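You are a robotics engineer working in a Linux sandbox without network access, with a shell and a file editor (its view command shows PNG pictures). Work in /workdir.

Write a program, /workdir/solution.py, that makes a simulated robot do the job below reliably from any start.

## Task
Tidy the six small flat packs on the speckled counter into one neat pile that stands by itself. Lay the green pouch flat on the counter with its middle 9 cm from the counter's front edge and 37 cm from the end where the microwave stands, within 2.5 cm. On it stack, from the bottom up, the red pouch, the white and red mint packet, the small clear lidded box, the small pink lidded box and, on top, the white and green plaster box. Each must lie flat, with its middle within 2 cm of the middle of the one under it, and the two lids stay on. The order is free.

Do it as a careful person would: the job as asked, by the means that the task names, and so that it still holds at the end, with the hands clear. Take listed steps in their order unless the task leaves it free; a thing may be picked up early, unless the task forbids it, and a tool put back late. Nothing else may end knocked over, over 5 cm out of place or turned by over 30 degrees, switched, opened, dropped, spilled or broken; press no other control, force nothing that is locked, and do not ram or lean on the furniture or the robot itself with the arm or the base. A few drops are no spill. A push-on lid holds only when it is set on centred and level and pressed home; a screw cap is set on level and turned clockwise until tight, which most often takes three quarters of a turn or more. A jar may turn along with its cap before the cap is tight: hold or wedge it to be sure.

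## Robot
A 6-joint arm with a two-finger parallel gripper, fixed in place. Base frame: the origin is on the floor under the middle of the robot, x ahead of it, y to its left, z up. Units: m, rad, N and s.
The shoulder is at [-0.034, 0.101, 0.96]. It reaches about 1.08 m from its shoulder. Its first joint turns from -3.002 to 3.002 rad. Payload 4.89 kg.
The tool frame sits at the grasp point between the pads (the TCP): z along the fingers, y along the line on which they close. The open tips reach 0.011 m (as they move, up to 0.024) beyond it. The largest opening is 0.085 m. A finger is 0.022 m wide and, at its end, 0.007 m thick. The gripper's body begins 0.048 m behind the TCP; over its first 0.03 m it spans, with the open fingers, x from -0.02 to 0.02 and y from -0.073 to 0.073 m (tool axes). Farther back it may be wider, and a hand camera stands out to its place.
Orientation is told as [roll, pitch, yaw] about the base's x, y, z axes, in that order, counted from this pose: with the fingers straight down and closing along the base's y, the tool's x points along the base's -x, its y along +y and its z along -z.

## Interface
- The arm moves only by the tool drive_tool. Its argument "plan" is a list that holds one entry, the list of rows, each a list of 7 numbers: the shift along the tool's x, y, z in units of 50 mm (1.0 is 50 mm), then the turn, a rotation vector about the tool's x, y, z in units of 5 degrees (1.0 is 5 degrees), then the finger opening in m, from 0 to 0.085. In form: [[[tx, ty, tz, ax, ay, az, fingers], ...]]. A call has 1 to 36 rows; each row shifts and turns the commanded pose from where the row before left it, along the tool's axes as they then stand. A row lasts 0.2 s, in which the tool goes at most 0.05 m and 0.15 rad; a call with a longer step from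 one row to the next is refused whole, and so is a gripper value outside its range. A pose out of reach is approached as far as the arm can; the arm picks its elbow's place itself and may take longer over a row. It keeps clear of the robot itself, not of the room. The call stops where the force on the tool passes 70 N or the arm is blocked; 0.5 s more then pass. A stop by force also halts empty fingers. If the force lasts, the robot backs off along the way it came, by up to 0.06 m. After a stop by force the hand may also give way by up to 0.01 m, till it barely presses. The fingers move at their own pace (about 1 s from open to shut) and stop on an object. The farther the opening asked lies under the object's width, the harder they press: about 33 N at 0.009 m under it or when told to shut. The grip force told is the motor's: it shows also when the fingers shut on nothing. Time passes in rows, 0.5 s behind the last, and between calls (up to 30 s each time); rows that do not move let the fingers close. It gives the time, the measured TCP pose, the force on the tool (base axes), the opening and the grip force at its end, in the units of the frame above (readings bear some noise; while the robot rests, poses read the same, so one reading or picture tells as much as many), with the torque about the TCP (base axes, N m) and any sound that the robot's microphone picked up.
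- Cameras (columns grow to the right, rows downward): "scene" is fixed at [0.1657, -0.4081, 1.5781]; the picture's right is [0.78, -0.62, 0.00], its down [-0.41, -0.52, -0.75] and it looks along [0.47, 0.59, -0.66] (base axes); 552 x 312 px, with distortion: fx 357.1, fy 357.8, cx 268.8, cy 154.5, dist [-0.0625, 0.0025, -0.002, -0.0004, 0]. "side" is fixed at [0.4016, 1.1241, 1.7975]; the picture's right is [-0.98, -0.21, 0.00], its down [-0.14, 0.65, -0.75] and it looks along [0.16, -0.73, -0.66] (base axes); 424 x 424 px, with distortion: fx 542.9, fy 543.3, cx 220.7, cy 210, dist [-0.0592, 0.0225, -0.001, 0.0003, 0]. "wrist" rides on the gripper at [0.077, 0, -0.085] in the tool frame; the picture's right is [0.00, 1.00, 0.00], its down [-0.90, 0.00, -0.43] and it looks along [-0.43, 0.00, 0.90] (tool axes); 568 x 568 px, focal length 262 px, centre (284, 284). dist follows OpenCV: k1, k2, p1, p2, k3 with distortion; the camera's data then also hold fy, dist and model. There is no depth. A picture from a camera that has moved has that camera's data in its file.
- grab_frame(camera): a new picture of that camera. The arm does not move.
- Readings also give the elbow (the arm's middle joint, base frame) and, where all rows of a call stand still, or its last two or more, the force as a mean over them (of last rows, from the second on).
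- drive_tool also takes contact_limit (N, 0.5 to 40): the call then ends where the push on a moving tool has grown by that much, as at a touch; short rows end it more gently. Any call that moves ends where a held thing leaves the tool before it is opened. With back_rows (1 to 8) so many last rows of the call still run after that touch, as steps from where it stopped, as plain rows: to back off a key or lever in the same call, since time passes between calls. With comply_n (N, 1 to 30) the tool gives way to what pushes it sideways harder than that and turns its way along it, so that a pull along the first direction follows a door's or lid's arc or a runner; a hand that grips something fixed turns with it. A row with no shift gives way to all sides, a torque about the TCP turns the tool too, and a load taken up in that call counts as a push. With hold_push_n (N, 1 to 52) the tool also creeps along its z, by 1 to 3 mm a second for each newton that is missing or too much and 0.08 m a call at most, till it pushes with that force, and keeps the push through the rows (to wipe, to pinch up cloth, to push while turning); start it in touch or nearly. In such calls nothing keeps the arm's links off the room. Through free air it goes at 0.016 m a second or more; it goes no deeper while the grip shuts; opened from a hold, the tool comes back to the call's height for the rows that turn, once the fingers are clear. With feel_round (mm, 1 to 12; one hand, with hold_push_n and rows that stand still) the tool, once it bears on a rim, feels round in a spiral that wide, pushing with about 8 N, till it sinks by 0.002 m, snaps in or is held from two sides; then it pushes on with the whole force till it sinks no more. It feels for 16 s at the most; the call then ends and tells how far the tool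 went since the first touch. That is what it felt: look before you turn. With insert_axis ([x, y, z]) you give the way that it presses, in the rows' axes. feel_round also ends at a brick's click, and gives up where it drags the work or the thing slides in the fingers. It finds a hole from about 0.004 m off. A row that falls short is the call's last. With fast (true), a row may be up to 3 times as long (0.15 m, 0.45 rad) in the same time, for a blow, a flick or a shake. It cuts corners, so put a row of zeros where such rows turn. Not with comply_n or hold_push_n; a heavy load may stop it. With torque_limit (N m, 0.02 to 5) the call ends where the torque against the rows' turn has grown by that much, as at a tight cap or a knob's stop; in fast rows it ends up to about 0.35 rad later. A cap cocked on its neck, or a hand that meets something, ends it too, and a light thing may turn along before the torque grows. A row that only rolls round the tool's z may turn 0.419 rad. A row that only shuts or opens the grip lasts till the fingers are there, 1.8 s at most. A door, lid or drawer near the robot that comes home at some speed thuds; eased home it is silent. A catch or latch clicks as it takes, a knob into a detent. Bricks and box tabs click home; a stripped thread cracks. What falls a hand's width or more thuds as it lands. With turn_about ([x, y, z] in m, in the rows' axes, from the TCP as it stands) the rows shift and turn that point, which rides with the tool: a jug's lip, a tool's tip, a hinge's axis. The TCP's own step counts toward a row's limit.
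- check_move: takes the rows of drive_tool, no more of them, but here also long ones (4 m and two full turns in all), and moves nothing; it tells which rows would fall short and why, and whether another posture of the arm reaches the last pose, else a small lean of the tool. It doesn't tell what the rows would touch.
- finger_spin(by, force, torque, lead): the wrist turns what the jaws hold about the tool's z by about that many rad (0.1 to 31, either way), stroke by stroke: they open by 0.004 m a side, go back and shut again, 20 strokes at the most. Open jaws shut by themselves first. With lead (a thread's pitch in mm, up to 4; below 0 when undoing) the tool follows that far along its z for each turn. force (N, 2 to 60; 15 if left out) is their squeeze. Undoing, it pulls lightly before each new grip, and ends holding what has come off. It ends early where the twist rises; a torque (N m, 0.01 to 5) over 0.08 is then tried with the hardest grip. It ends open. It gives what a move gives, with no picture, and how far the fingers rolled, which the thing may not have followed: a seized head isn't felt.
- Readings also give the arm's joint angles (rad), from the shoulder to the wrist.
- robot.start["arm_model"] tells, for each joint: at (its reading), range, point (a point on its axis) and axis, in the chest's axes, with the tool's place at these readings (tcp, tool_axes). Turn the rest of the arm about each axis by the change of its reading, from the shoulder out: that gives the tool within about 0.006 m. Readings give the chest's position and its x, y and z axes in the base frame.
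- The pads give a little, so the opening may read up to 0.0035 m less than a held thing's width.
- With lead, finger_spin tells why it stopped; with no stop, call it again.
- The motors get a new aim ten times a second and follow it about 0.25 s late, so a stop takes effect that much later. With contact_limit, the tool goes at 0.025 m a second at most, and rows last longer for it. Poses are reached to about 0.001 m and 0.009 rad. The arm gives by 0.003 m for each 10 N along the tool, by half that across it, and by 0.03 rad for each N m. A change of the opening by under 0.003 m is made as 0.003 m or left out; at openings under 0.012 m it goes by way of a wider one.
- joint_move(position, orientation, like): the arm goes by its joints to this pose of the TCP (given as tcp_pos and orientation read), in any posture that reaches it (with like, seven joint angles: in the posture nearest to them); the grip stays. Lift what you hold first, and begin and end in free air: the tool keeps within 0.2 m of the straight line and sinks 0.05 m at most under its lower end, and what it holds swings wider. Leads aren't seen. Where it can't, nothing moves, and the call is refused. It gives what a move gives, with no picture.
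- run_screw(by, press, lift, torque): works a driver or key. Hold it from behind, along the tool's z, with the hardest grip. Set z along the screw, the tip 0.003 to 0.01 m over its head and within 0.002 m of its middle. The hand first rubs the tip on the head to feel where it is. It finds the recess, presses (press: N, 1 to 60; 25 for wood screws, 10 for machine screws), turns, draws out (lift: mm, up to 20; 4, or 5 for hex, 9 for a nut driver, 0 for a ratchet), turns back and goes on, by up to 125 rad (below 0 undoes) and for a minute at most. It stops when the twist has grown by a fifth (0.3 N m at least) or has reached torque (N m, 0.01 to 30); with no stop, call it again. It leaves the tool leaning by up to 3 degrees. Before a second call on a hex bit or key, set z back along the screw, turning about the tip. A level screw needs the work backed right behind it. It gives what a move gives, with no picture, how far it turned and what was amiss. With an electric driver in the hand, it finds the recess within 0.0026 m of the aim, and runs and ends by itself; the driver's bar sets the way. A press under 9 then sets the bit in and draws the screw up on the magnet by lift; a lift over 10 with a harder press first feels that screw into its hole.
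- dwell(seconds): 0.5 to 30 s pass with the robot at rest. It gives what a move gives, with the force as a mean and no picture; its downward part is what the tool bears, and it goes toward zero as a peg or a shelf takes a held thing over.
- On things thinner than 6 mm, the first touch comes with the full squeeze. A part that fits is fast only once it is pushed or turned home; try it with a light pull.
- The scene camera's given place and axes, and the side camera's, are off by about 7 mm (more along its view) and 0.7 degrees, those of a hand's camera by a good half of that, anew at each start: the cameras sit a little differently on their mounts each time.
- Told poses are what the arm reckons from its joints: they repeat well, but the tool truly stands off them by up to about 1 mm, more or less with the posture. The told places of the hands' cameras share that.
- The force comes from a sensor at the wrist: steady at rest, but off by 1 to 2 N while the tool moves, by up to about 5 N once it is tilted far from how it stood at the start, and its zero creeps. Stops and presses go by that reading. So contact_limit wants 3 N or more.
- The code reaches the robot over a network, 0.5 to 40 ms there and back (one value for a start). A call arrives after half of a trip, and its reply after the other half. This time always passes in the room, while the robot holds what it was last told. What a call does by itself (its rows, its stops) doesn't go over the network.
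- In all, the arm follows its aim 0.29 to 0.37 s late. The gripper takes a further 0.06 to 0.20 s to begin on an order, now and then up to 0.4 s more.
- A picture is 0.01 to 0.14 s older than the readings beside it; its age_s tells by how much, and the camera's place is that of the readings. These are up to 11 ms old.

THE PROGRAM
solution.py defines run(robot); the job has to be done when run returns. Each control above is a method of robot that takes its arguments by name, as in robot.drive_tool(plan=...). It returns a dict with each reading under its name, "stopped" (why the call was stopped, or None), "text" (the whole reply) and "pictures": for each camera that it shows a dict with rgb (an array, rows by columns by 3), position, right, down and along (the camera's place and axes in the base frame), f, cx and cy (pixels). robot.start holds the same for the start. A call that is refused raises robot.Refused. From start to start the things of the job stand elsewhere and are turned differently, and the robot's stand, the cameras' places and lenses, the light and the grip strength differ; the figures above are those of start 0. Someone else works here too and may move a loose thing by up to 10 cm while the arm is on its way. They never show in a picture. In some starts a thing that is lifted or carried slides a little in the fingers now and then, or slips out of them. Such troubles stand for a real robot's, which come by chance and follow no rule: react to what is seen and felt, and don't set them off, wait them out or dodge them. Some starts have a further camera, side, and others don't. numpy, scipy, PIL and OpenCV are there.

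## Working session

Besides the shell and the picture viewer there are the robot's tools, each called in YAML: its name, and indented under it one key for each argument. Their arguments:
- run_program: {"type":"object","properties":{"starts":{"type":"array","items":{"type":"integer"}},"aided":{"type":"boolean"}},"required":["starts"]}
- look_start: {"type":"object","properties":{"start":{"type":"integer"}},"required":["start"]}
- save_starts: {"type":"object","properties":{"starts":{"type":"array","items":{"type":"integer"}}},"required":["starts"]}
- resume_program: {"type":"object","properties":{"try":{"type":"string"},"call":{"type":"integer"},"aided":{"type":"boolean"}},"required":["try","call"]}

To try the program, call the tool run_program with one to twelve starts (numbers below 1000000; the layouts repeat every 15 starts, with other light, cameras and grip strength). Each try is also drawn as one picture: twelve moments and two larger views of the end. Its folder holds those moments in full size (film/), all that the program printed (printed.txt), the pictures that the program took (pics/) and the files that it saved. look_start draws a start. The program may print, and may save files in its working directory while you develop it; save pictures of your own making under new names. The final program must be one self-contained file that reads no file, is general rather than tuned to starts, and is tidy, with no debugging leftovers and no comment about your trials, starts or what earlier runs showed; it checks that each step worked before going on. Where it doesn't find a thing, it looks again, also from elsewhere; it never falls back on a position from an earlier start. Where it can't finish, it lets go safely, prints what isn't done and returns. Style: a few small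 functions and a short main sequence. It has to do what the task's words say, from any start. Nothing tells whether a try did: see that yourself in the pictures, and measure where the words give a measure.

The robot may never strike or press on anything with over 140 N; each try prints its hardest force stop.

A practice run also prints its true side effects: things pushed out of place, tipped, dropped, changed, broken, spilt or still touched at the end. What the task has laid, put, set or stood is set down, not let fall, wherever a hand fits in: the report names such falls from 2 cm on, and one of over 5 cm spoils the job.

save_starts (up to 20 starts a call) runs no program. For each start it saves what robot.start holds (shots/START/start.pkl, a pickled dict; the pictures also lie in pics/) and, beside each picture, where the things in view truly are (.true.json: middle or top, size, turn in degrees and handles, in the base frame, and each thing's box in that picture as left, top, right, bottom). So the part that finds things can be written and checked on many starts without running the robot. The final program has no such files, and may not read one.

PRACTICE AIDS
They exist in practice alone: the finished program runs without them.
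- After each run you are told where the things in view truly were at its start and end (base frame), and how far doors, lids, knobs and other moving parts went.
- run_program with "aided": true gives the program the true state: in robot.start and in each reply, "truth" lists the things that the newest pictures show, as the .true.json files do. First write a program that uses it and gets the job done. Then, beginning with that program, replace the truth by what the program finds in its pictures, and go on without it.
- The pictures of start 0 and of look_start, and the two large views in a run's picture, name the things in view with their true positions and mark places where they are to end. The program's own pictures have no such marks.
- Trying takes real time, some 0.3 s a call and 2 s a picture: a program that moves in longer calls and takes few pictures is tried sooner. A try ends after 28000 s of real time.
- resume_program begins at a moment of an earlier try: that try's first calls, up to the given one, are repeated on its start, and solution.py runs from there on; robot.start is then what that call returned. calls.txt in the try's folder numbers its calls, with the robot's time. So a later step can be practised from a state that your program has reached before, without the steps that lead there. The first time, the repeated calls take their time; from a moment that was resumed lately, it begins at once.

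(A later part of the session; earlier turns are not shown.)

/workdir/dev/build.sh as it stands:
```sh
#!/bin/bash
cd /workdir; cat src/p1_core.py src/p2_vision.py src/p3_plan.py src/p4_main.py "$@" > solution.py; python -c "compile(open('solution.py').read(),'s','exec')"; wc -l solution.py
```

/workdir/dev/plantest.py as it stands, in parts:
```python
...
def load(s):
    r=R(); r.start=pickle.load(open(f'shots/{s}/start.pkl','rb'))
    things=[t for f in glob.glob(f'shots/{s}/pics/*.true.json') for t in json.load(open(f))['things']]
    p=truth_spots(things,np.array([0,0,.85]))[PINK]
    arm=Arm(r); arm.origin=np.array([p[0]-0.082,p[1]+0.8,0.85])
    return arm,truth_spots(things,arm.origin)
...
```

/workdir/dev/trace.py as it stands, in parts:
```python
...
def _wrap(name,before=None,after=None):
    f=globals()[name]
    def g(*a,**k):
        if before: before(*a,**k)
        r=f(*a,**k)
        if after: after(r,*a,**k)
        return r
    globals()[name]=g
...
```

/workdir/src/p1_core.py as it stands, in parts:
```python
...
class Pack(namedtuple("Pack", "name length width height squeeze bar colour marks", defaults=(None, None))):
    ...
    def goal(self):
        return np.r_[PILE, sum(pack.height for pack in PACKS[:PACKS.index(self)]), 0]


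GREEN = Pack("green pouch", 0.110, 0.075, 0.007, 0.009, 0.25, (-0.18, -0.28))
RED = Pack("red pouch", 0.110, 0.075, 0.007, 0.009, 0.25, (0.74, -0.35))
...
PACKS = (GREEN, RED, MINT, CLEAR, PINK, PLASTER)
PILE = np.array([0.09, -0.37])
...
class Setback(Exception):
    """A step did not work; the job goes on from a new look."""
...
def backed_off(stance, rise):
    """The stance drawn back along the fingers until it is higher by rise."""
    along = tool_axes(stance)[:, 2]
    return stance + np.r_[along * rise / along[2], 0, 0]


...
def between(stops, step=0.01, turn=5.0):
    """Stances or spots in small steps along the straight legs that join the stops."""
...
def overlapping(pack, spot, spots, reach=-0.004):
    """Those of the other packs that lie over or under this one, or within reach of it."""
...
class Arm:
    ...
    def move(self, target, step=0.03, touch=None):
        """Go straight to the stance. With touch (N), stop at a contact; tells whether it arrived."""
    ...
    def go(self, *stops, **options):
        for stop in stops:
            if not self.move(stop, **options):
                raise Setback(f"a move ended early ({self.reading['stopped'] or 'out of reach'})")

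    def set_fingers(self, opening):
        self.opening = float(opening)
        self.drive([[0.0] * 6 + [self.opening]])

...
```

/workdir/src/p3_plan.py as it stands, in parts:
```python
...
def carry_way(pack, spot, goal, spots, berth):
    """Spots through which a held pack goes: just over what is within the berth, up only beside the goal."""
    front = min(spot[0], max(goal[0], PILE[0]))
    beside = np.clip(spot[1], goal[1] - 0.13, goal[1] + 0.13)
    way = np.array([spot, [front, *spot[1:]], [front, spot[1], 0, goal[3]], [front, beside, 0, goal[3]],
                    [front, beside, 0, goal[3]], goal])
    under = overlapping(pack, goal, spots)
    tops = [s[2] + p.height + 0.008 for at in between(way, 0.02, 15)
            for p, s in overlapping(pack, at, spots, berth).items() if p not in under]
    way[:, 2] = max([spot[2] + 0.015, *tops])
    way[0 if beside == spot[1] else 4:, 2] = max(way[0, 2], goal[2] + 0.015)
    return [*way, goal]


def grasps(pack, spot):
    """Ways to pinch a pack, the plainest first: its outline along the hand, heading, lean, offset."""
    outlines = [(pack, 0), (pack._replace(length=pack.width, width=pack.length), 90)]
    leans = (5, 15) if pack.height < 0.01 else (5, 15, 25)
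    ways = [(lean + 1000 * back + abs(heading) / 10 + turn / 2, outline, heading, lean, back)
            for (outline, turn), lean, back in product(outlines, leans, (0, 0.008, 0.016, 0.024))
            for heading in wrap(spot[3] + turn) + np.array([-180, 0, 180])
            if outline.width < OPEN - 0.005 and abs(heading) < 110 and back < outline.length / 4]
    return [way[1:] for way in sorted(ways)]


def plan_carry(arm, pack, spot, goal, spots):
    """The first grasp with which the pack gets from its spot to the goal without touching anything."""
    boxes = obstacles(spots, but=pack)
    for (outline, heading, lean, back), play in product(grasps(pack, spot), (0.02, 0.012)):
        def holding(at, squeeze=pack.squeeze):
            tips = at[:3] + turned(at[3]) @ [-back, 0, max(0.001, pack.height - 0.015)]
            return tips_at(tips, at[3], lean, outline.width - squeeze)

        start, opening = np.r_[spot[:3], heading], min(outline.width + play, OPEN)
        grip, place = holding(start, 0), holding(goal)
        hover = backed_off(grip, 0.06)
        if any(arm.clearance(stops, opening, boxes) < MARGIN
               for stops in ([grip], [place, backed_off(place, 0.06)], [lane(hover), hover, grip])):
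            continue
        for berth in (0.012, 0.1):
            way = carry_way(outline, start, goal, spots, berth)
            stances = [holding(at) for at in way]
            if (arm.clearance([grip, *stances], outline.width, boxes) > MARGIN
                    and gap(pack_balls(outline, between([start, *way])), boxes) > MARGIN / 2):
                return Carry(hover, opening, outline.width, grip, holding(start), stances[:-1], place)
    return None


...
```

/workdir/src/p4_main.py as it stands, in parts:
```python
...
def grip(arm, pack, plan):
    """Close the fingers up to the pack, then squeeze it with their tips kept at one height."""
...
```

run_program:
  starts: [0,4,7,10]
  aided: true

```text
start 0: the program ran to its end; ended at 592 s after 386 calls; force stops 0; side effects: none; picture: runs/013_start0/film.png
truly, at the start (base frame, m): kelp pouch middle [0.661, 0.512, 0.853], turned 180.0 degrees; chilli pouch middle [0.653, 0.357, 0.853], turned 180.0 degrees; mint packet middle [0.596, 0.11, 0.854], turned 90.0 degrees; food box middle [0.62, -0.07, 0.864], turned 180.0 degrees; food box middle [0.62, -0.2, 0.861], turned 180.0 degrees; food box lid middle [0.62, -0.07, 0.882], turned 180.0 degrees; plaster box middle [0.741, 0.013, 0.859], turned 45.0 degrees; food box lid middle [0.62, -0.2, 0.876], turned 180.0 degrees; microwave door middle [0.746, 0.386, 1.001], turned to 0.0 degrees (shut 0.0, open 100.0)
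truly, at the end (base frame, m): kelp pouch middle [0.629, 0.228, 0.853], turned -90.0 degrees; chilli pouch middle [0.631, 0.228, 0.86], turned -90.0 degrees; mint packet middle [0.63, 0.228, 0.868], turned 89.0 degrees; food box middle [0.627, 0.229, 0.886], turned -179.0 degrees; food box middle [0.628, 0.228, 0.919], turned 180.0 degrees; food box lid middle [0.627, 0.229, 0.904], turned -179.0 degrees; plaster box middle [0.629, 0.229, 0.947], turned 89.0 degrees; food box lid middle [0.628, 0.228, 0.934], turned 180.0 degrees; microwave time dial middle [0.721, 0.141, 1.007], turned to -0.0 degrees (shut 0.0, open 330.0); microwave stop button middle [0.73, 0.163, 0.899], slid to -0.0 (shut 0.0, open 0.002); microwave door middle [0.746, 0.386, 1.001], turned to 0.0 degrees (shut 0.0, open 100.0); microwave start button middle [0.73, 0.119, 0.899], slid to -0.0 (shut 0.0, open 0.002); counter second drawer middle [0.745, 0.15, 0.724], slid to 0.0 (shut 0.0, open 0.37); air fryer temperature dial middle [0.816, -0.095, 1.08], turned to 0.0 degrees (shut 0.0, open 270.0); microwave turntable middle [0.927, 0.377, 0.898], turned to 0.0 degrees (shut 0.0, open 90.0); counter first drawer middle [0.745, 0.45, 0.724], slid to 0.0 (shut 0.0, open 0.37)
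truly, parts that move: microwave door turns from 0 (shut) to 100 (open) degrees: 0 at the start, 0 to 0 on the way, 0 at the end; microwave time dial turns from 0 (shut) to 330 (open) degrees: -0 at the start, -0 to -0 on the way, -0 at the end; microwave stop button slides from 0 (shut) to 2 (open) mm: -0 at the start, -0 to -0 on the way, -0 at the end; microwave turntable turns from 0 (shut) to 90 (open) degrees: 0 at the start, 0 to 0 on the way, 0 at the end; counter first drawer slides from 0 (shut) to 370 (open) mm: 0 at the start, 0 to 0 on the way, 0 at the end; microwave start button slides from 0 (shut) to 2 (open) mm: -0 at the start, -0 to -0 on the way, -0 at the end; kimchi fridge dial turns from 0 (shut) to 90 (open) degrees: 0 at the start, 0 to 0 on the way, 0 at the end; counter second drawer slides from 0 (shut) to 370 (open) mm: 0 at the start, 0 to 0 on the way, 0 at the end
Looking again: a move ended early (stopped in row 15: the held thing left the tool; the commanded pose is now the measured one)
Looking again: a move ended early (stopped in row 6: the held thing left the tool; the commanded pose is now the measured one)
The pile is complete.

start 4: the program ran to its end; ended at 470 s after 315 calls; force stops 0; side effects: none; picture: runs/013_start4/film.png
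truly, at the start (base frame, m): kelp pouch middle [0.705, 0.549, 0.853], turned 180.0 degrees; kitchen counter top [0.738, -0.6, 0.85], turned -90.0 degrees; chilli pouch middle [0.718, 0.402, 0.853], turned 180.0 degrees; mint packet middle [0.684, 0.11, 0.854], turned 90.0 degrees; food box middle [0.72, -0.07, 0.864], turned 180.0 degrees; food box middle [0.72, -0.2, 0.861], turned 180.0 degrees; food box lid middle [0.72, -0.07, 0.882], turned 180.0 degrees; plaster box middle [0.851, -0.012, 0.859], turned -107.0 degrees; food box lid middle [0.72, -0.2, 0.876], turned 180.0 degrees; air fryer temperature dial middle [0.916, -0.095, 1.08], turned to 0.0 degrees (shut 0.0, open 270.0); microwave time dial middle [0.821, 0.141, 1.007], turned to -0.0 degrees (shut 0.0, open 330.0); air fryer timer dial middle [0.916, -0.185, 1.08], turned to 0.0 degrees (shut 0.0, open 270.0); microwave start button middle [0.83, 0.119, 0.899], slid to -0.0 (shut 0.0, open 0.002); microwave stop button middle [0.83, 0.163, 0.899], slid to -0.0 (shut 0.0, open 0.002); toaster cancel button middle [0.703, -0.355, 0.888], slid to -0.0 (shut 0.0, open 0.002); toaster lever middle [0.809, -0.385, 0.976], slid to -0.0 (shut 0.0, open 0.076)
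truly, at the end (base frame, m): kelp pouch middle [0.73, 0.231, 0.853], turned -90.0 degrees; chilli pouch middle [0.729, 0.229, 0.86], turned -90.0 degrees; mint packet middle [0.728, 0.228, 0.868], turned 91.0 degrees; food box middle [0.727, 0.23, 0.886], turned -179.0 degrees; food box middle [0.729, 0.231, 0.919], turned -180.0 degrees; food box lid middle [0.727, 0.23, 0.904], turned -179.0 degrees; plaster box middle [0.728, 0.231, 0.947], turned -91.0 degrees; food box lid middle [0.729, 0.231, 0.934], turned -180.0 degrees; microwave time dial middle [0.821, 0.141, 1.007], turned to -0.0 degrees (shut 0.0, open 330.0); microwave stop button middle [0.83, 0.163, 0.899], slid to -0.0 (shut 0.0, open 0.002); microwave door middle [0.846, 0.386, 1.001], turned to 0.0 degrees (shut 0.0, open 100.0); microwave start button middle [0.83, 0.119, 0.899], slid to -0.0 (shut 0.0, open 0.002); counter second drawer middle [0.845, 0.15, 0.724], slid to 0.0 (shut 0.0, open 0.37); microwave turntable middle [1.027, 0.377, 0.898], turned to 0.0 degrees (shut 0.0, open 90.0); air fryer temperature dial middle [0.916, -0.095, 1.08], turned to 0.0 degrees (shut 0.0, open 270.0); counter first drawer middle [0.845, 0.45, 0.724], slid to 0.0 (shut 0.0, open 0.37)
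truly, parts that move: air fryer temperature dial turns from 0 (shut) to 270 (open) degrees: 0 at the start, 0 to 0 on the way, 0 at the end; microwave time dial turns from 0 (shut) to 330 (open) degrees: -0 at the start, -0 to -0 on the way, -0 at the end; air fryer timer dial turns from 0 (shut) to 270 (open) degrees: 0 at the start, 0 to 0 on the way, 0 at the end; microwave start button slides from 0 (shut) to 2 (open) mm: -0 at the start, -0 to -0 on the way, -0 at the end; microwave stop button slides from 0 (shut) to 2 (open) mm: -0 at the start, -0 to -0 on the way, -0 at the end; toaster cancel button slides from 0 (shut) to 2 (open) mm: -0 at the start, -0 to -0 on the way, -0 at the end; toaster lever slides from 0 (shut) to 76 (open) mm: -0 at the start, -0 to -0 on the way, -0 at the end; air fryer basket slides from 0 (shut) to 195 (open) mm: 0 at the start, 0 to 0 on the way, 0 at the end
Looking again: a move ended early (stopped in row 5: the held thing left the tool; the commanded pose is now the measured one)
The pile is complete.

start 7: the program ran to its end; ended at 557 s after 366 calls; force stops 0; side effects: none; picture: runs/013_start7/film.png
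truly, at the start (base frame, m): kelp pouch middle [0.727, 0.545, 0.853], turned 180.0 degrees; chilli pouch middle [0.714, 0.351, 0.853], turned 180.0 degrees; mint packet middle [0.625, 0.069, 0.854], turned 90.0 degrees; food box middle [0.67, -0.07, 0.864], turned 180.0 degrees; food box middle [0.67, -0.2, 0.861], turned 180.0 degrees; food box lid middle [0.67, -0.07, 0.882], turned 180.0 degrees; plaster box middle [0.808, -0.122, 0.859], turned -107.0 degrees; food box lid middle [0.67, -0.2, 0.876], turned 180.0 degrees; microwave time dial middle [0.771, 0.141, 1.007], turned to -0.0 degrees (shut 0.0, open 330.0); microwave start button middle [0.78, 0.119, 0.899], slid to -0.0 (shut 0.0, open 0.002); microwave stop button middle [0.78, 0.163, 0.899], slid to -0.0 (shut 0.0, open 0.002); air fryer temperature dial middle [0.866, -0.095, 1.08], turned to 0.0 degrees (shut 0.0, open 270.0); air fryer timer dial middle [0.866, -0.185, 1.08], turned to 0.0 degrees (shut 0.0, open 270.0); microwave door middle [0.796, 0.386, 1.001], turned to 0.0 degrees (shut 0.0, open 100.0); counter second drawer middle [0.795, 0.15, 0.724], slid to 0.0 (shut 0.0, open 0.37); air fryer basket middle [0.935, -0.14, 0.938], slid to 0.0 (shut 0.0, open 0.195)
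truly, at the end (base frame, m): kelp pouch middle [0.68, 0.231, 0.853], turned -90.0 degrees; chilli pouch middle [0.68, 0.231, 0.86], turned -90.0 degrees; mint packet middle [0.68, 0.231, 0.868], turned 89.0 degrees; food box middle [0.679, 0.23, 0.886], turned -179.0 degrees; food box middle [0.68, 0.231, 0.919], turned 180.0 degrees; food box lid middle [0.679, 0.23, 0.904], turned -179.0 degrees; plaster box middle [0.679, 0.23, 0.947], turned -90.0 degrees; food box lid middle [0.68, 0.231, 0.934], turned 180.0 degrees; microwave time dial middle [0.771, 0.141, 1.007], turned to -0.0 degrees (shut 0.0, open 330.0); microwave stop button middle [0.78, 0.163, 0.899], slid to -0.0 (shut 0.0, open 0.002); microwave door middle [0.796, 0.386, 1.001], turned to 0.0 degrees (shut 0.0, open 100.0); microwave start button middle [0.78, 0.119, 0.899], slid to -0.0 (shut 0.0, open 0.002); counter second drawer middle [0.795, 0.15, 0.724], slid to 0.0 (shut 0.0, open 0.37); microwave turntable middle [0.977, 0.377, 0.898], turned to 0.0 degrees (shut 0.0, open 90.0); air fryer temperature dial middle [0.866, -0.095, 1.08], turned to 0.0 degrees (shut 0.0, open 270.0); counter first drawer middle [0.795, 0.45, 0.724], slid to 0.0 (shut 0.0, open 0.37)
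truly, parts that move: microwave time dial turns from 0 (shut) to 330 (open) degrees: -0 at the start, -0 to -0 on the way, -0 at the end; microwave start button slides from 0 (shut) to 2 (open) mm: -0 at the start, -0 to -0 on the way, -0 at the end; microwave stop button slides from 0 (shut) to 2 (open) mm: -0 at the start, -0 to -0 on the way, -0 at the end; air fryer temperature dial turns from 0 (shut) to 270 (open) degrees: 0 at the start, 0 to 0 on the way, 0 at the end; air fryer timer dial turns from 0 (shut) to 270 (open) degrees: 0 at the start, 0 to 0 on the way, 0 at the end; microwave door turns from 0 (shut) to 100 (open) degrees: 0 at the start, 0 to 0 on the way, 0 at the end; counter second drawer slides from 0 (shut) to 370 (open) mm: 0 at the start, 0 to 0 on the way, 0 at the end; air fryer basket slides from 0 (shut) to 195 (open) mm: 0 at the start, 0 to 0 on the way, 0 at the end
The pile is complete.

start 10: the program ran to its end; ended at 527 s after 367 calls; force stops 0; side effects: none; picture: runs/013_start10/film.png
truly, at the start (base frame, m): kelp pouch middle [0.48, 0.72, 0.853], turned 180.0 degrees; chilli pouch middle [0.515, 0.59, 0.853], turned 180.0 degrees; mint packet middle [0.498, 0.253, 0.854], turned 90.0 degrees; food box middle [0.47, 0.13, 0.864], turned 180.0 degrees; food box middle [0.47, 0.0, 0.861], turned 180.0 degrees; food box lid middle [0.47, 0.13, 0.882], turned 180.0 degrees; plaster box middle [0.65, 0.237, 0.859], turned -28.0 degrees; food box lid middle [0.47, 0.0, 0.876], turned 180.0 degrees; microwave time dial middle [0.571, 0.341, 1.007], turned to -0.0 degrees (shut 0.0, open 330.0); microwave start button middle [0.58, 0.319, 0.899], slid to -0.0 (shut 0.0, open 0.002); microwave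 stop button middle [0.58, 0.363, 0.899], slid to -0.0 (shut 0.0, open 0.002); microwave door middle [0.596, 0.586, 1.001], turned to 0.0 degrees (shut 0.0, open 100.0); air fryer temperature dial middle [0.666, 0.105, 1.08], turned to 0.0 degrees (shut 0.0, open 270.0); air fryer timer dial middle [0.666, 0.015, 1.08], turned to 0.0 degrees (shut 0.0, open 270.0); counter second drawer middle [0.595, 0.35, 0.724], slid to 0.0 (shut 0.0, open 0.37); air fryer basket middle [0.735, 0.06, 0.938], slid to 0.0 (shut 0.0, open 0.195)
truly, at the end (base frame, m): kelp pouch middle [0.482, 0.431, 0.853], turned 90.0 degrees; chilli pouch middle [0.479, 0.432, 0.86], turned 90.0 degrees; mint packet middle [0.479, 0.432, 0.868], turned 89.0 degrees; food box middle [0.48, 0.432, 0.886], turned 180.0 degrees; food box middle [0.481, 0.431, 0.919], turned 180.0 degrees; food box lid middle [0.48, 0.432, 0.904], turned 180.0 degrees; plaster box middle [0.479, 0.431, 0.947], turned -90.0 degrees; food box lid middle [0.481, 0.431, 0.934], turned 180.0 degrees; microwave time dial middle [0.571, 0.341, 1.007], turned to -0.0 degrees (shut 0.0, open 330.0); microwave stop button middle [0.58, 0.363, 0.899], slid to -0.0 (shut 0.0, open 0.002); microwave door middle [0.596, 0.586, 1.001], turned to 0.0 degrees (shut 0.0, open 100.0); microwave start button middle [0.58, 0.319, 0.899], slid to -0.0 (shut 0.0, open 0.002); counter second drawer middle [0.595, 0.35, 0.724], slid to 0.0 (shut 0.0, open 0.37); microwave turntable middle [0.777, 0.577, 0.898], turned to 0.0 degrees (shut 0.0, open 90.0); air fryer temperature dial middle [0.666, 0.105, 1.08], turned to 0.0 degrees (shut 0.0, open 270.0); counter first drawer middle [0.595, 0.65, 0.724], slid to 0.0 (shut 0.0, open 0.37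)
truly, parts that move: microwave time dial turns from 0 (shut) to 330 (open) degrees: -0 at the start, -0 to -0 on the way, -0 at the end; microwave start button slides from 0 (shut) to 2 (open) mm: -0 at the start, -0 to -0 on the way, -0 at the end; microwave stop button slides from 0 (shut) to 2 (open) mm: -0 at the start, -0 to -0 on the way, -0 at the end; microwave door turns from 0 (shut) to 100 (open) degrees: 0 at the start, 0 to 0 on the way, 0 at the end; air fryer temperature dial turns from 0 (shut) to 270 (open) degrees: 0 at the start, 0 to 0 on the way, 0 at the end; air fryer timer dial turns from 0 (shut) to 270 (open) degrees: 0 at the start, 0 to 0 on the way, 0 at the end; counter second drawer slides from 0 (shut) to 370 (open) mm: 0 at the start, 0 to 0 on the way, 0 at the end; air fryer basket slides from 0 (shut) to 195 (open) mm: 0 at the start, 0 to 0 on the way, 0 at the end
Looking again: a move ended early (stopped in row 8: the held thing left the tool; the commanded pose is now the measured one)
The pile is complete.
```

```bash
cd /workdir; cat runs/013_start0/log.txt | cut -c1-175; grep -h "edges" runs/013_*/log.txt; grep -h "BAD\|TILT\|MISSING" runs/013_*/log.txt
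```

```text
   4.5 edges True [-15.4  -6.6   1.6] 0.34
   8.4 edges True [ 0.6 -6.6  1.6] 0.34
  29.4 edges True [ 0.9 -1.   0. ] 0.0
  43.9 stock 4 
          green pouch  [  0.121  -0.088   0.    -90.   ] [0.85] err -1 -1 1 0 
          red pouch    [  0.113  -0.242   0.    -90.   ] [0.97] err -1 -0 1 0 
          mint packet  [ 0.057 -0.489  0.     1.   ] [1.01] err -0 -0 0 1 
          clear box    [ 0.081 -0.669  0.     0.   ] [0.64] err -0 -0 0 0 
          pink box     [ 0.082 -0.8    0.     0.   ] [0.98] err 1 -1 0 0 
          plaster box  [  0.202  -0.587   0.    -44.   ] [0.8] err -0 -1 0 1
  43.9 plan green pouch Slide [ 0.1096 -0.088   0.0782  0.     10.    ] 0.05499999999999999 [-0.03  0.    0.    0.    0.  ]
  58.5 closer [  0.12   -0.087   0.    -90.   ] [0.69, 0.69]  err -2 -0 1 0
  58.5 plan green pouch Slide [ 0.1086 -0.087   0.0782  0.     10.    ] 0.05499999999999999 [-0.03  0.    0.    0.    0.  ]
  74.1 slid
  90.9 stock 4 
          green pouch  [  0.092  -0.089   0.    -90.   ] [0.8] err -1 -1 1 0
  90.9 plan green pouch Carry [  0.092   -0.0829   0.0763 -90.       5.    ] 0.085 0.075
 105.9 closer [  0.093  -0.087   0.    -90.   ] [0.68, 0.68]  err -0 1 1 0
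 105.9 plan green pouch Carry [  0.093   -0.0809   0.0763 -90.       5.    ] 0.085 0.075
 115.8 gripped 0.0677 4.3 [-0.4, -0.1, 0.5]
 131.7 set down True [-0.6 -0.7  3.2] [-0.9, -0.1, 4.9] 0.068
 152.4 stock 4
 152.4 plan red pouch Carry [  0.1129  -0.2359   0.0763 -89.       5.    ] 0.085 0.075
 169.8 closer [  0.115  -0.241   0.    -90.   ] [0.87, 0.87]  err 1 1 1 0
 169.8 plan red pouch Slide [ 0.1036 -0.241   0.0782  0.     10.    ] 0.05499999999999999 [-0.03  0.    0.    0.    0.  ]
 188.4 slid
 204.2 stock 4 
          red pouch    [  0.083  -0.243   0.    -90.   ] [0.95] err -0 -0 1 0
 204.2 plan red pouch Carry [  0.083   -0.2369   0.0763 -90.       5.    ] 0.085 0.075
 219.8 closer [  0.084  -0.242   0.    -90.   ] [0.89, 0.89]  err 1 1 1 0
 219.8 plan red pouch Carry [  0.084   -0.2359   0.0763 -90.       5.    ] 0.085 0.075
 229.9 gripped 0.068 3.6 [-0.8, 0.4, -0.2]
 236.0    stopped stopped in row 15: the held thing left the tool; the commanded pose is [  0.0829  -0.2416   0.0408 -90.       5.    ] [-0.9, 1.0, 0.3]
 238.8 !! Looking again: a move ended early (stopped in row 15: the held thing left the tool; the commanded pose is now the measured one)
 254.6 stock 4 
          red pouch    [  0.08   -0.243   0.    -15.   ] [0.93, 0.87] err -1 -0 1 0
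 254.6 plan red pouch Carry [  0.0741  -0.2414   0.0763 -15.       5.    ] 0.085 0.075
 268.5 closer [  0.08   -0.242   0.    -15.   ] [0.91, 0.91]  err -1 1 1 0
 268.5 plan red pouch Carry [  0.0741  -0.2404   0.0763 -15.       5.    ] 0.085 0.075
 278.6 gripped 0.068 4.4 [-0.5, 0.9, 1.5]
 293.6 set down True [ 0.5  0.  -0.9] [-0.5, 0.4, 3.9] 0.068
 313.9 stock 4 
          red pouch    [ 0.091 -0.37   0.007  0.   ] [0.14, 0.94] err -1 1 1 0
 313.9 plan mint packet Carry [ 0.0506 -0.4891  0.0806  1.      5.    ] 0.08 0.06
 326.5 closer [ 0.057 -0.489  0.     1.   ] [1.05, 1.05]  err -0 -0 0 1
 326.5 plan mint packet Carry [ 0.0506 -0.4891  0.0806  1.      5.    ] 0.08 0.06
 336.9 gripped 0.06 17.7 [-0.1, 1.7, -0.2]
 352.4 set down True [ 0.5 -0.7 -2.1] [0.0, 1.2, 3.3] 0.06
 372.9 stock 4 
          mint packet  [ 0.091 -0.372  0.014 -1.   ] [0.0, 1.01] err -0 -1 0 0
 372.9 plan clear box Carry [ 0.075  -0.669   0.0953  0.      5.    ] 0.085 0.078
 384.3 closer [ 0.083 -0.669  0.    -1.   ] [0.63, 0.63]  err 2 -0 0 -1
 384.3 plan clear box Carry [ 0.077  -0.6689  0.0953 -1.      5.    ] 0.085 0.078
 394.6 gripped 0.0784 18.8 [0.1, 0.5, -0.6]
 410.6 set down True [ 0.1  0.2 -1. ] [-0.5, 0.5, 2.6] 0.0784
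 430.8 stock 4 
          clear box    [ 0.087 -0.371  0.022  1.   ] [0.25, 0.62] err -1 -1 0 0
 430.8 plan pink box Carry [ 0.0749 -0.799   0.0909  0.      5.    ] 0.085 0.073
 441.6 closer [ 0.082 -0.799  0.     0.   ] [0.99, 0.99]  err 1 -0 0 0
 441.6 plan pink box Carry [ 0.0759 -0.799   0.0909  0.      5.    ] 0.085 0.073
 452.1 gripped 0.0728 17.1 [-0.2, 0.5, -0.5]
 469.7 set down True [ 0.3 -0.3 -0.9] [0.1, 0.3, 2.7] 0.0728
 489.6 stock 4 
          pink box     [ 0.091 -0.371  0.058  0.   ] [0.23, 0.97] err 2 -0 0 0
 489.6 plan plaster box Carry [ 0.1978 -0.5914  0.0783 46.      5.    ] 0.085 0.075
 500.4 closer [  0.202  -0.586   0.    -44.   ] [0.97, 0.97]  err -0 -0 0 1
 500.4 plan plaster box Carry [ 0.1978 -0.5904  0.0783 46.      5.    ] 0.085 0.075
 510.6 gripped 0.0745 10.8 [-0.3, 0.2, 0.2]
 514.0    stopped stopped in row 6: the held thing left the tool; the commanded pose is  [ 0.0894 -0.5858  0.0344 46.      5.    ] [-0.3, 0.5, -0.7]
 516.7 !! Looking again: a move ended early (stopped in row 6: the held thing left the tool; the commanded pose is now the measured one)
 530.7 stock 4 
          pink box     [ 0.091 -0.371  0.058  0.   ] [0.23, 0.97] err 2 -0 0 0 
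          plaster box  [  0.149  -0.588   0.    -44.   ] [0.85, 0.0] err -0 -2 0 1
 530.7 plan plaster box Carry [  0.1444  -0.5835   0.0826 -44.       5.    ] 0.08 0.06
 542.1 closer [  0.149  -0.587   0.    -43.   ] [0.89, 0.89]  err -0 -1 0 2
 542.1 plan plaster box Carry [  0.1443  -0.5826   0.0826 -43.       5.    ] 0.08 0.06
 552.5 gripped 0.0597 11.6 [-0.2, 0.3, -0.4]
 571.2 set down True [ 0.9  0.4 -1.1] [-0.3, 0.0, 4.8] 0.0597
 591.9 stock 4 
          plaster box  [ 0.091 -0.371  0.088 -1.   ] [0.0, 0.96] err 1 -1 0 0
 591.9 !! The pile is complete.
   4.5 edges True [-15.4  -6.6   1.6] 0.34
   8.4 edges True [ 0.6 -6.6  1.6] 0.34
  29.4 edges True [ 0.9 -1.   0. ] 0.0
   4.1 edges False [  -4.4 -510.    -4.1] 0.0
   6.9 edges False [  -4.4 -510.4   -4.1] 0.0
  10.0 edges False [  -5.4 -311.2   -4.1] 0.0
  12.9 edges True [-6.4  0.5 -4.1] 0.0
  14.8 edges True [-5.4 -0.3 -4.1] 0.0
  34.9 edges True [ 1.6  1.9 -1.3] 0.0
   4.5 edges False [  -6.6 -604.8    0.9] 0.0
   7.4 edges False [  -0.6 -603.6    0.9] 0.0
  10.4 edges False [  -0.1 -403.1    0.9] 0.0
  13.5 edges True [-0.1  3.5  0.9] 0.0
  15.6 edges True [-0.1  4.   0.9] 0.0
  36.9 edges True [0.9 0.5 0.1] 0.0
   4.5 edges False [  -1.3 -593.6    2. ] -0.41
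   7.5 edges False [   7.7 -594.     2. ] -0.41
  10.6 edges False [   9.2 -393.8    2. ] -0.41
  13.8 edges True [11.  -4.8  2. ] -0.41
  15.9 edges True [11.  -4.1  2. ] -0.41
  37.3 edges True [1.9 0.3 0.4] -0.13
```

View /workdir/runs/013_start0/film.png

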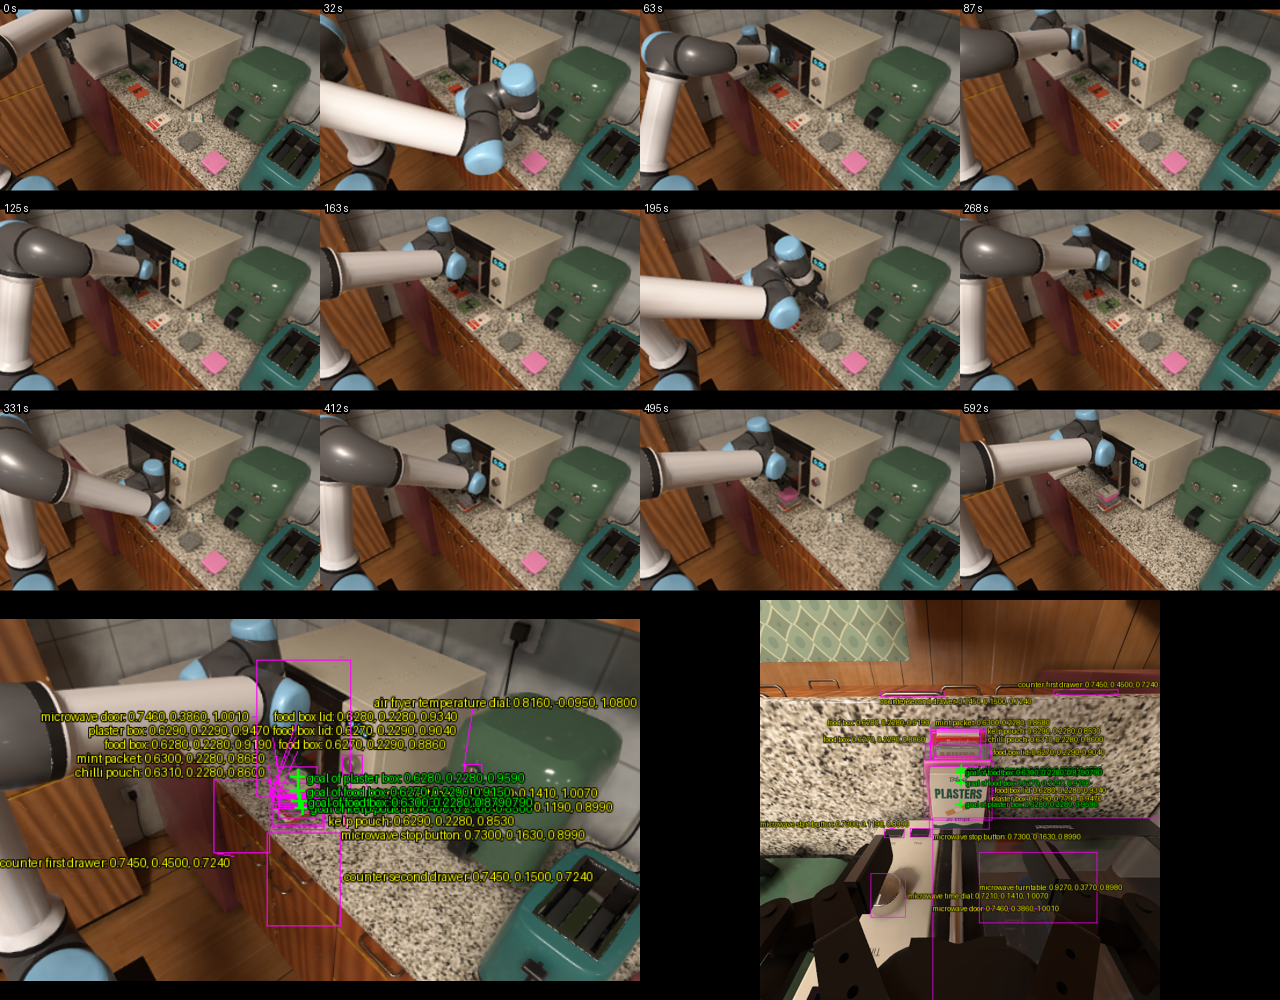

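```bash
cd /workdir && python - <<'E'
s=open('src/p3_plan.py').read()
old=s[s.index("    under = overlapping(pack, goal, spots)\n    tops"):s.index("def grasps(")]
new='''    for legs, floor in ((way[:4], spot[2]), (way[4:], goal[2])):
        tops = [s[2] + p.height + 0.008 for at in between(legs, 0.02, 15)
                for p, s in overlapping(pack, at, spots, berth).items()]
        legs[:, 2] = max(way[0, 2], floor + 0.015, *tops)
    return [*way, goal]


'''
s=s.replace(old,new).replace("for berth in (0.012, 0.1):","for berth in (0.012, 0.045, 0.1):")
open('src/p3_plan.py','w').write(s)
E
python dev/plantest.py | grep -c Slide; python dev/plantest.py | grep  Carry
cat > dev/mkdrop.py <<'E'
import pickle,sys
sc=eval(sys.argv[1]); D={}
for s,v in sc.items():
    D[tuple(round(x,2) for x in pickle.load(open(f'/workdir/shots/{s}/start.pkl','rb'))['tcp_pos'])]=v
open('/workdir/dev/drop.py','w').write(f'''
_D={D!r}
_carry=carry; _done=set(); _spots={{}}
_wrap('move_pack',before=lambda arm,p,g,s:_spots.update(s))
def carry(arm,pack,plan):
    here=arm.robot.start['tcp_pos']; dy=_D[min(_D,key=lambda k:np.linalg.norm(np.subtract(k,here)))][PACKS.index(pack)]
    if pack in _done or dy is None: return _carry(arm,pack,plan)
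    y=(_spots[RED][1] if pack==GREEN else PILE[1])+dy
    try:
        grip(arm,pack,plan)
        for i,st in enumerate(plan.way):
            a=arm.stance
            if i>1 and (a[1]-y)*(st[1]-y)<0:
                arm.go(a+(st-a)*(y-a[1])/(st[1]-a[1]),step=0.02); _done.add(pack); raise Setback(f'TEST DROP {{pack.name}} {{dy}}')
            arm.go(st,step=0.02 if i else 0.005)
        _done.add(pack); raise Setback('TEST DROP at the end')
    finally:
        arm.set_fingers(plan.opening); arm.move(backed_off(arm.stance,0.05),step=0.015)
''')
E
python dev/mkdrop.py "{0:(0.06,0.05,-0.045,-0.05,-0.045,-0.06),3:(0.01,0.025,-0.015,-0.02,-0.025,-0.02),4:(-0.045,0.065,-0.06,-0.07,-0.1,-0.1),8:(0.08,0.036,-0.035,-0.035,-0.06,-0.04)}"; head -3 dev/drop.py; dev/build.sh dev/trace.py dev/drop.py
```

```text
25
   clear box [ 0.082 -0.67   0.     0.   ] Carry (array([ 0.081, -0.67 ,  0.035,  0.   ,  5.   ]), 0.078, np.float64(0.026)) 0.01
   pink box [ 0.082 -0.8    0.     0.   ] Carry (array([ 0.081, -0.8  ,  0.031,  0.   ,  5.   ]), 0.073, np.float64(0.026)) 0.01
   mint packet [ 0.188 -0.713  0.     0.   ] Carry (array([ 0.176, -0.713,  0.022,  0.   , 15.   ]), 0.06, np.float64(0.044)) 0.02
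   plaster box [ 0.217 -0.576  0.    16.   ] Carry (array([ 0.211, -0.578,  0.025, 16.   , 25.   ]), 0.06, np.float64(0.015)) 0.01

_D={(0.37, 0.47, 1.11): (0.06, 0.05, -0.045, -0.05, -0.045, -0.06), (0.35, 0.37, 1.15): (0.01, 0.025, -0.015, -0.02, -0.025, -0.02), (0.63, -0.05, 1.14): (-0.045, 0.065, -0.06, -0.07, -0.1, -0.1), (0.47, -0.28, 1.09): (0.08, 0.036, -0.035, -0.035, -0.06, -0.04)}
_carry=carry; _done=set(); _spots={}
925 solution.py
```

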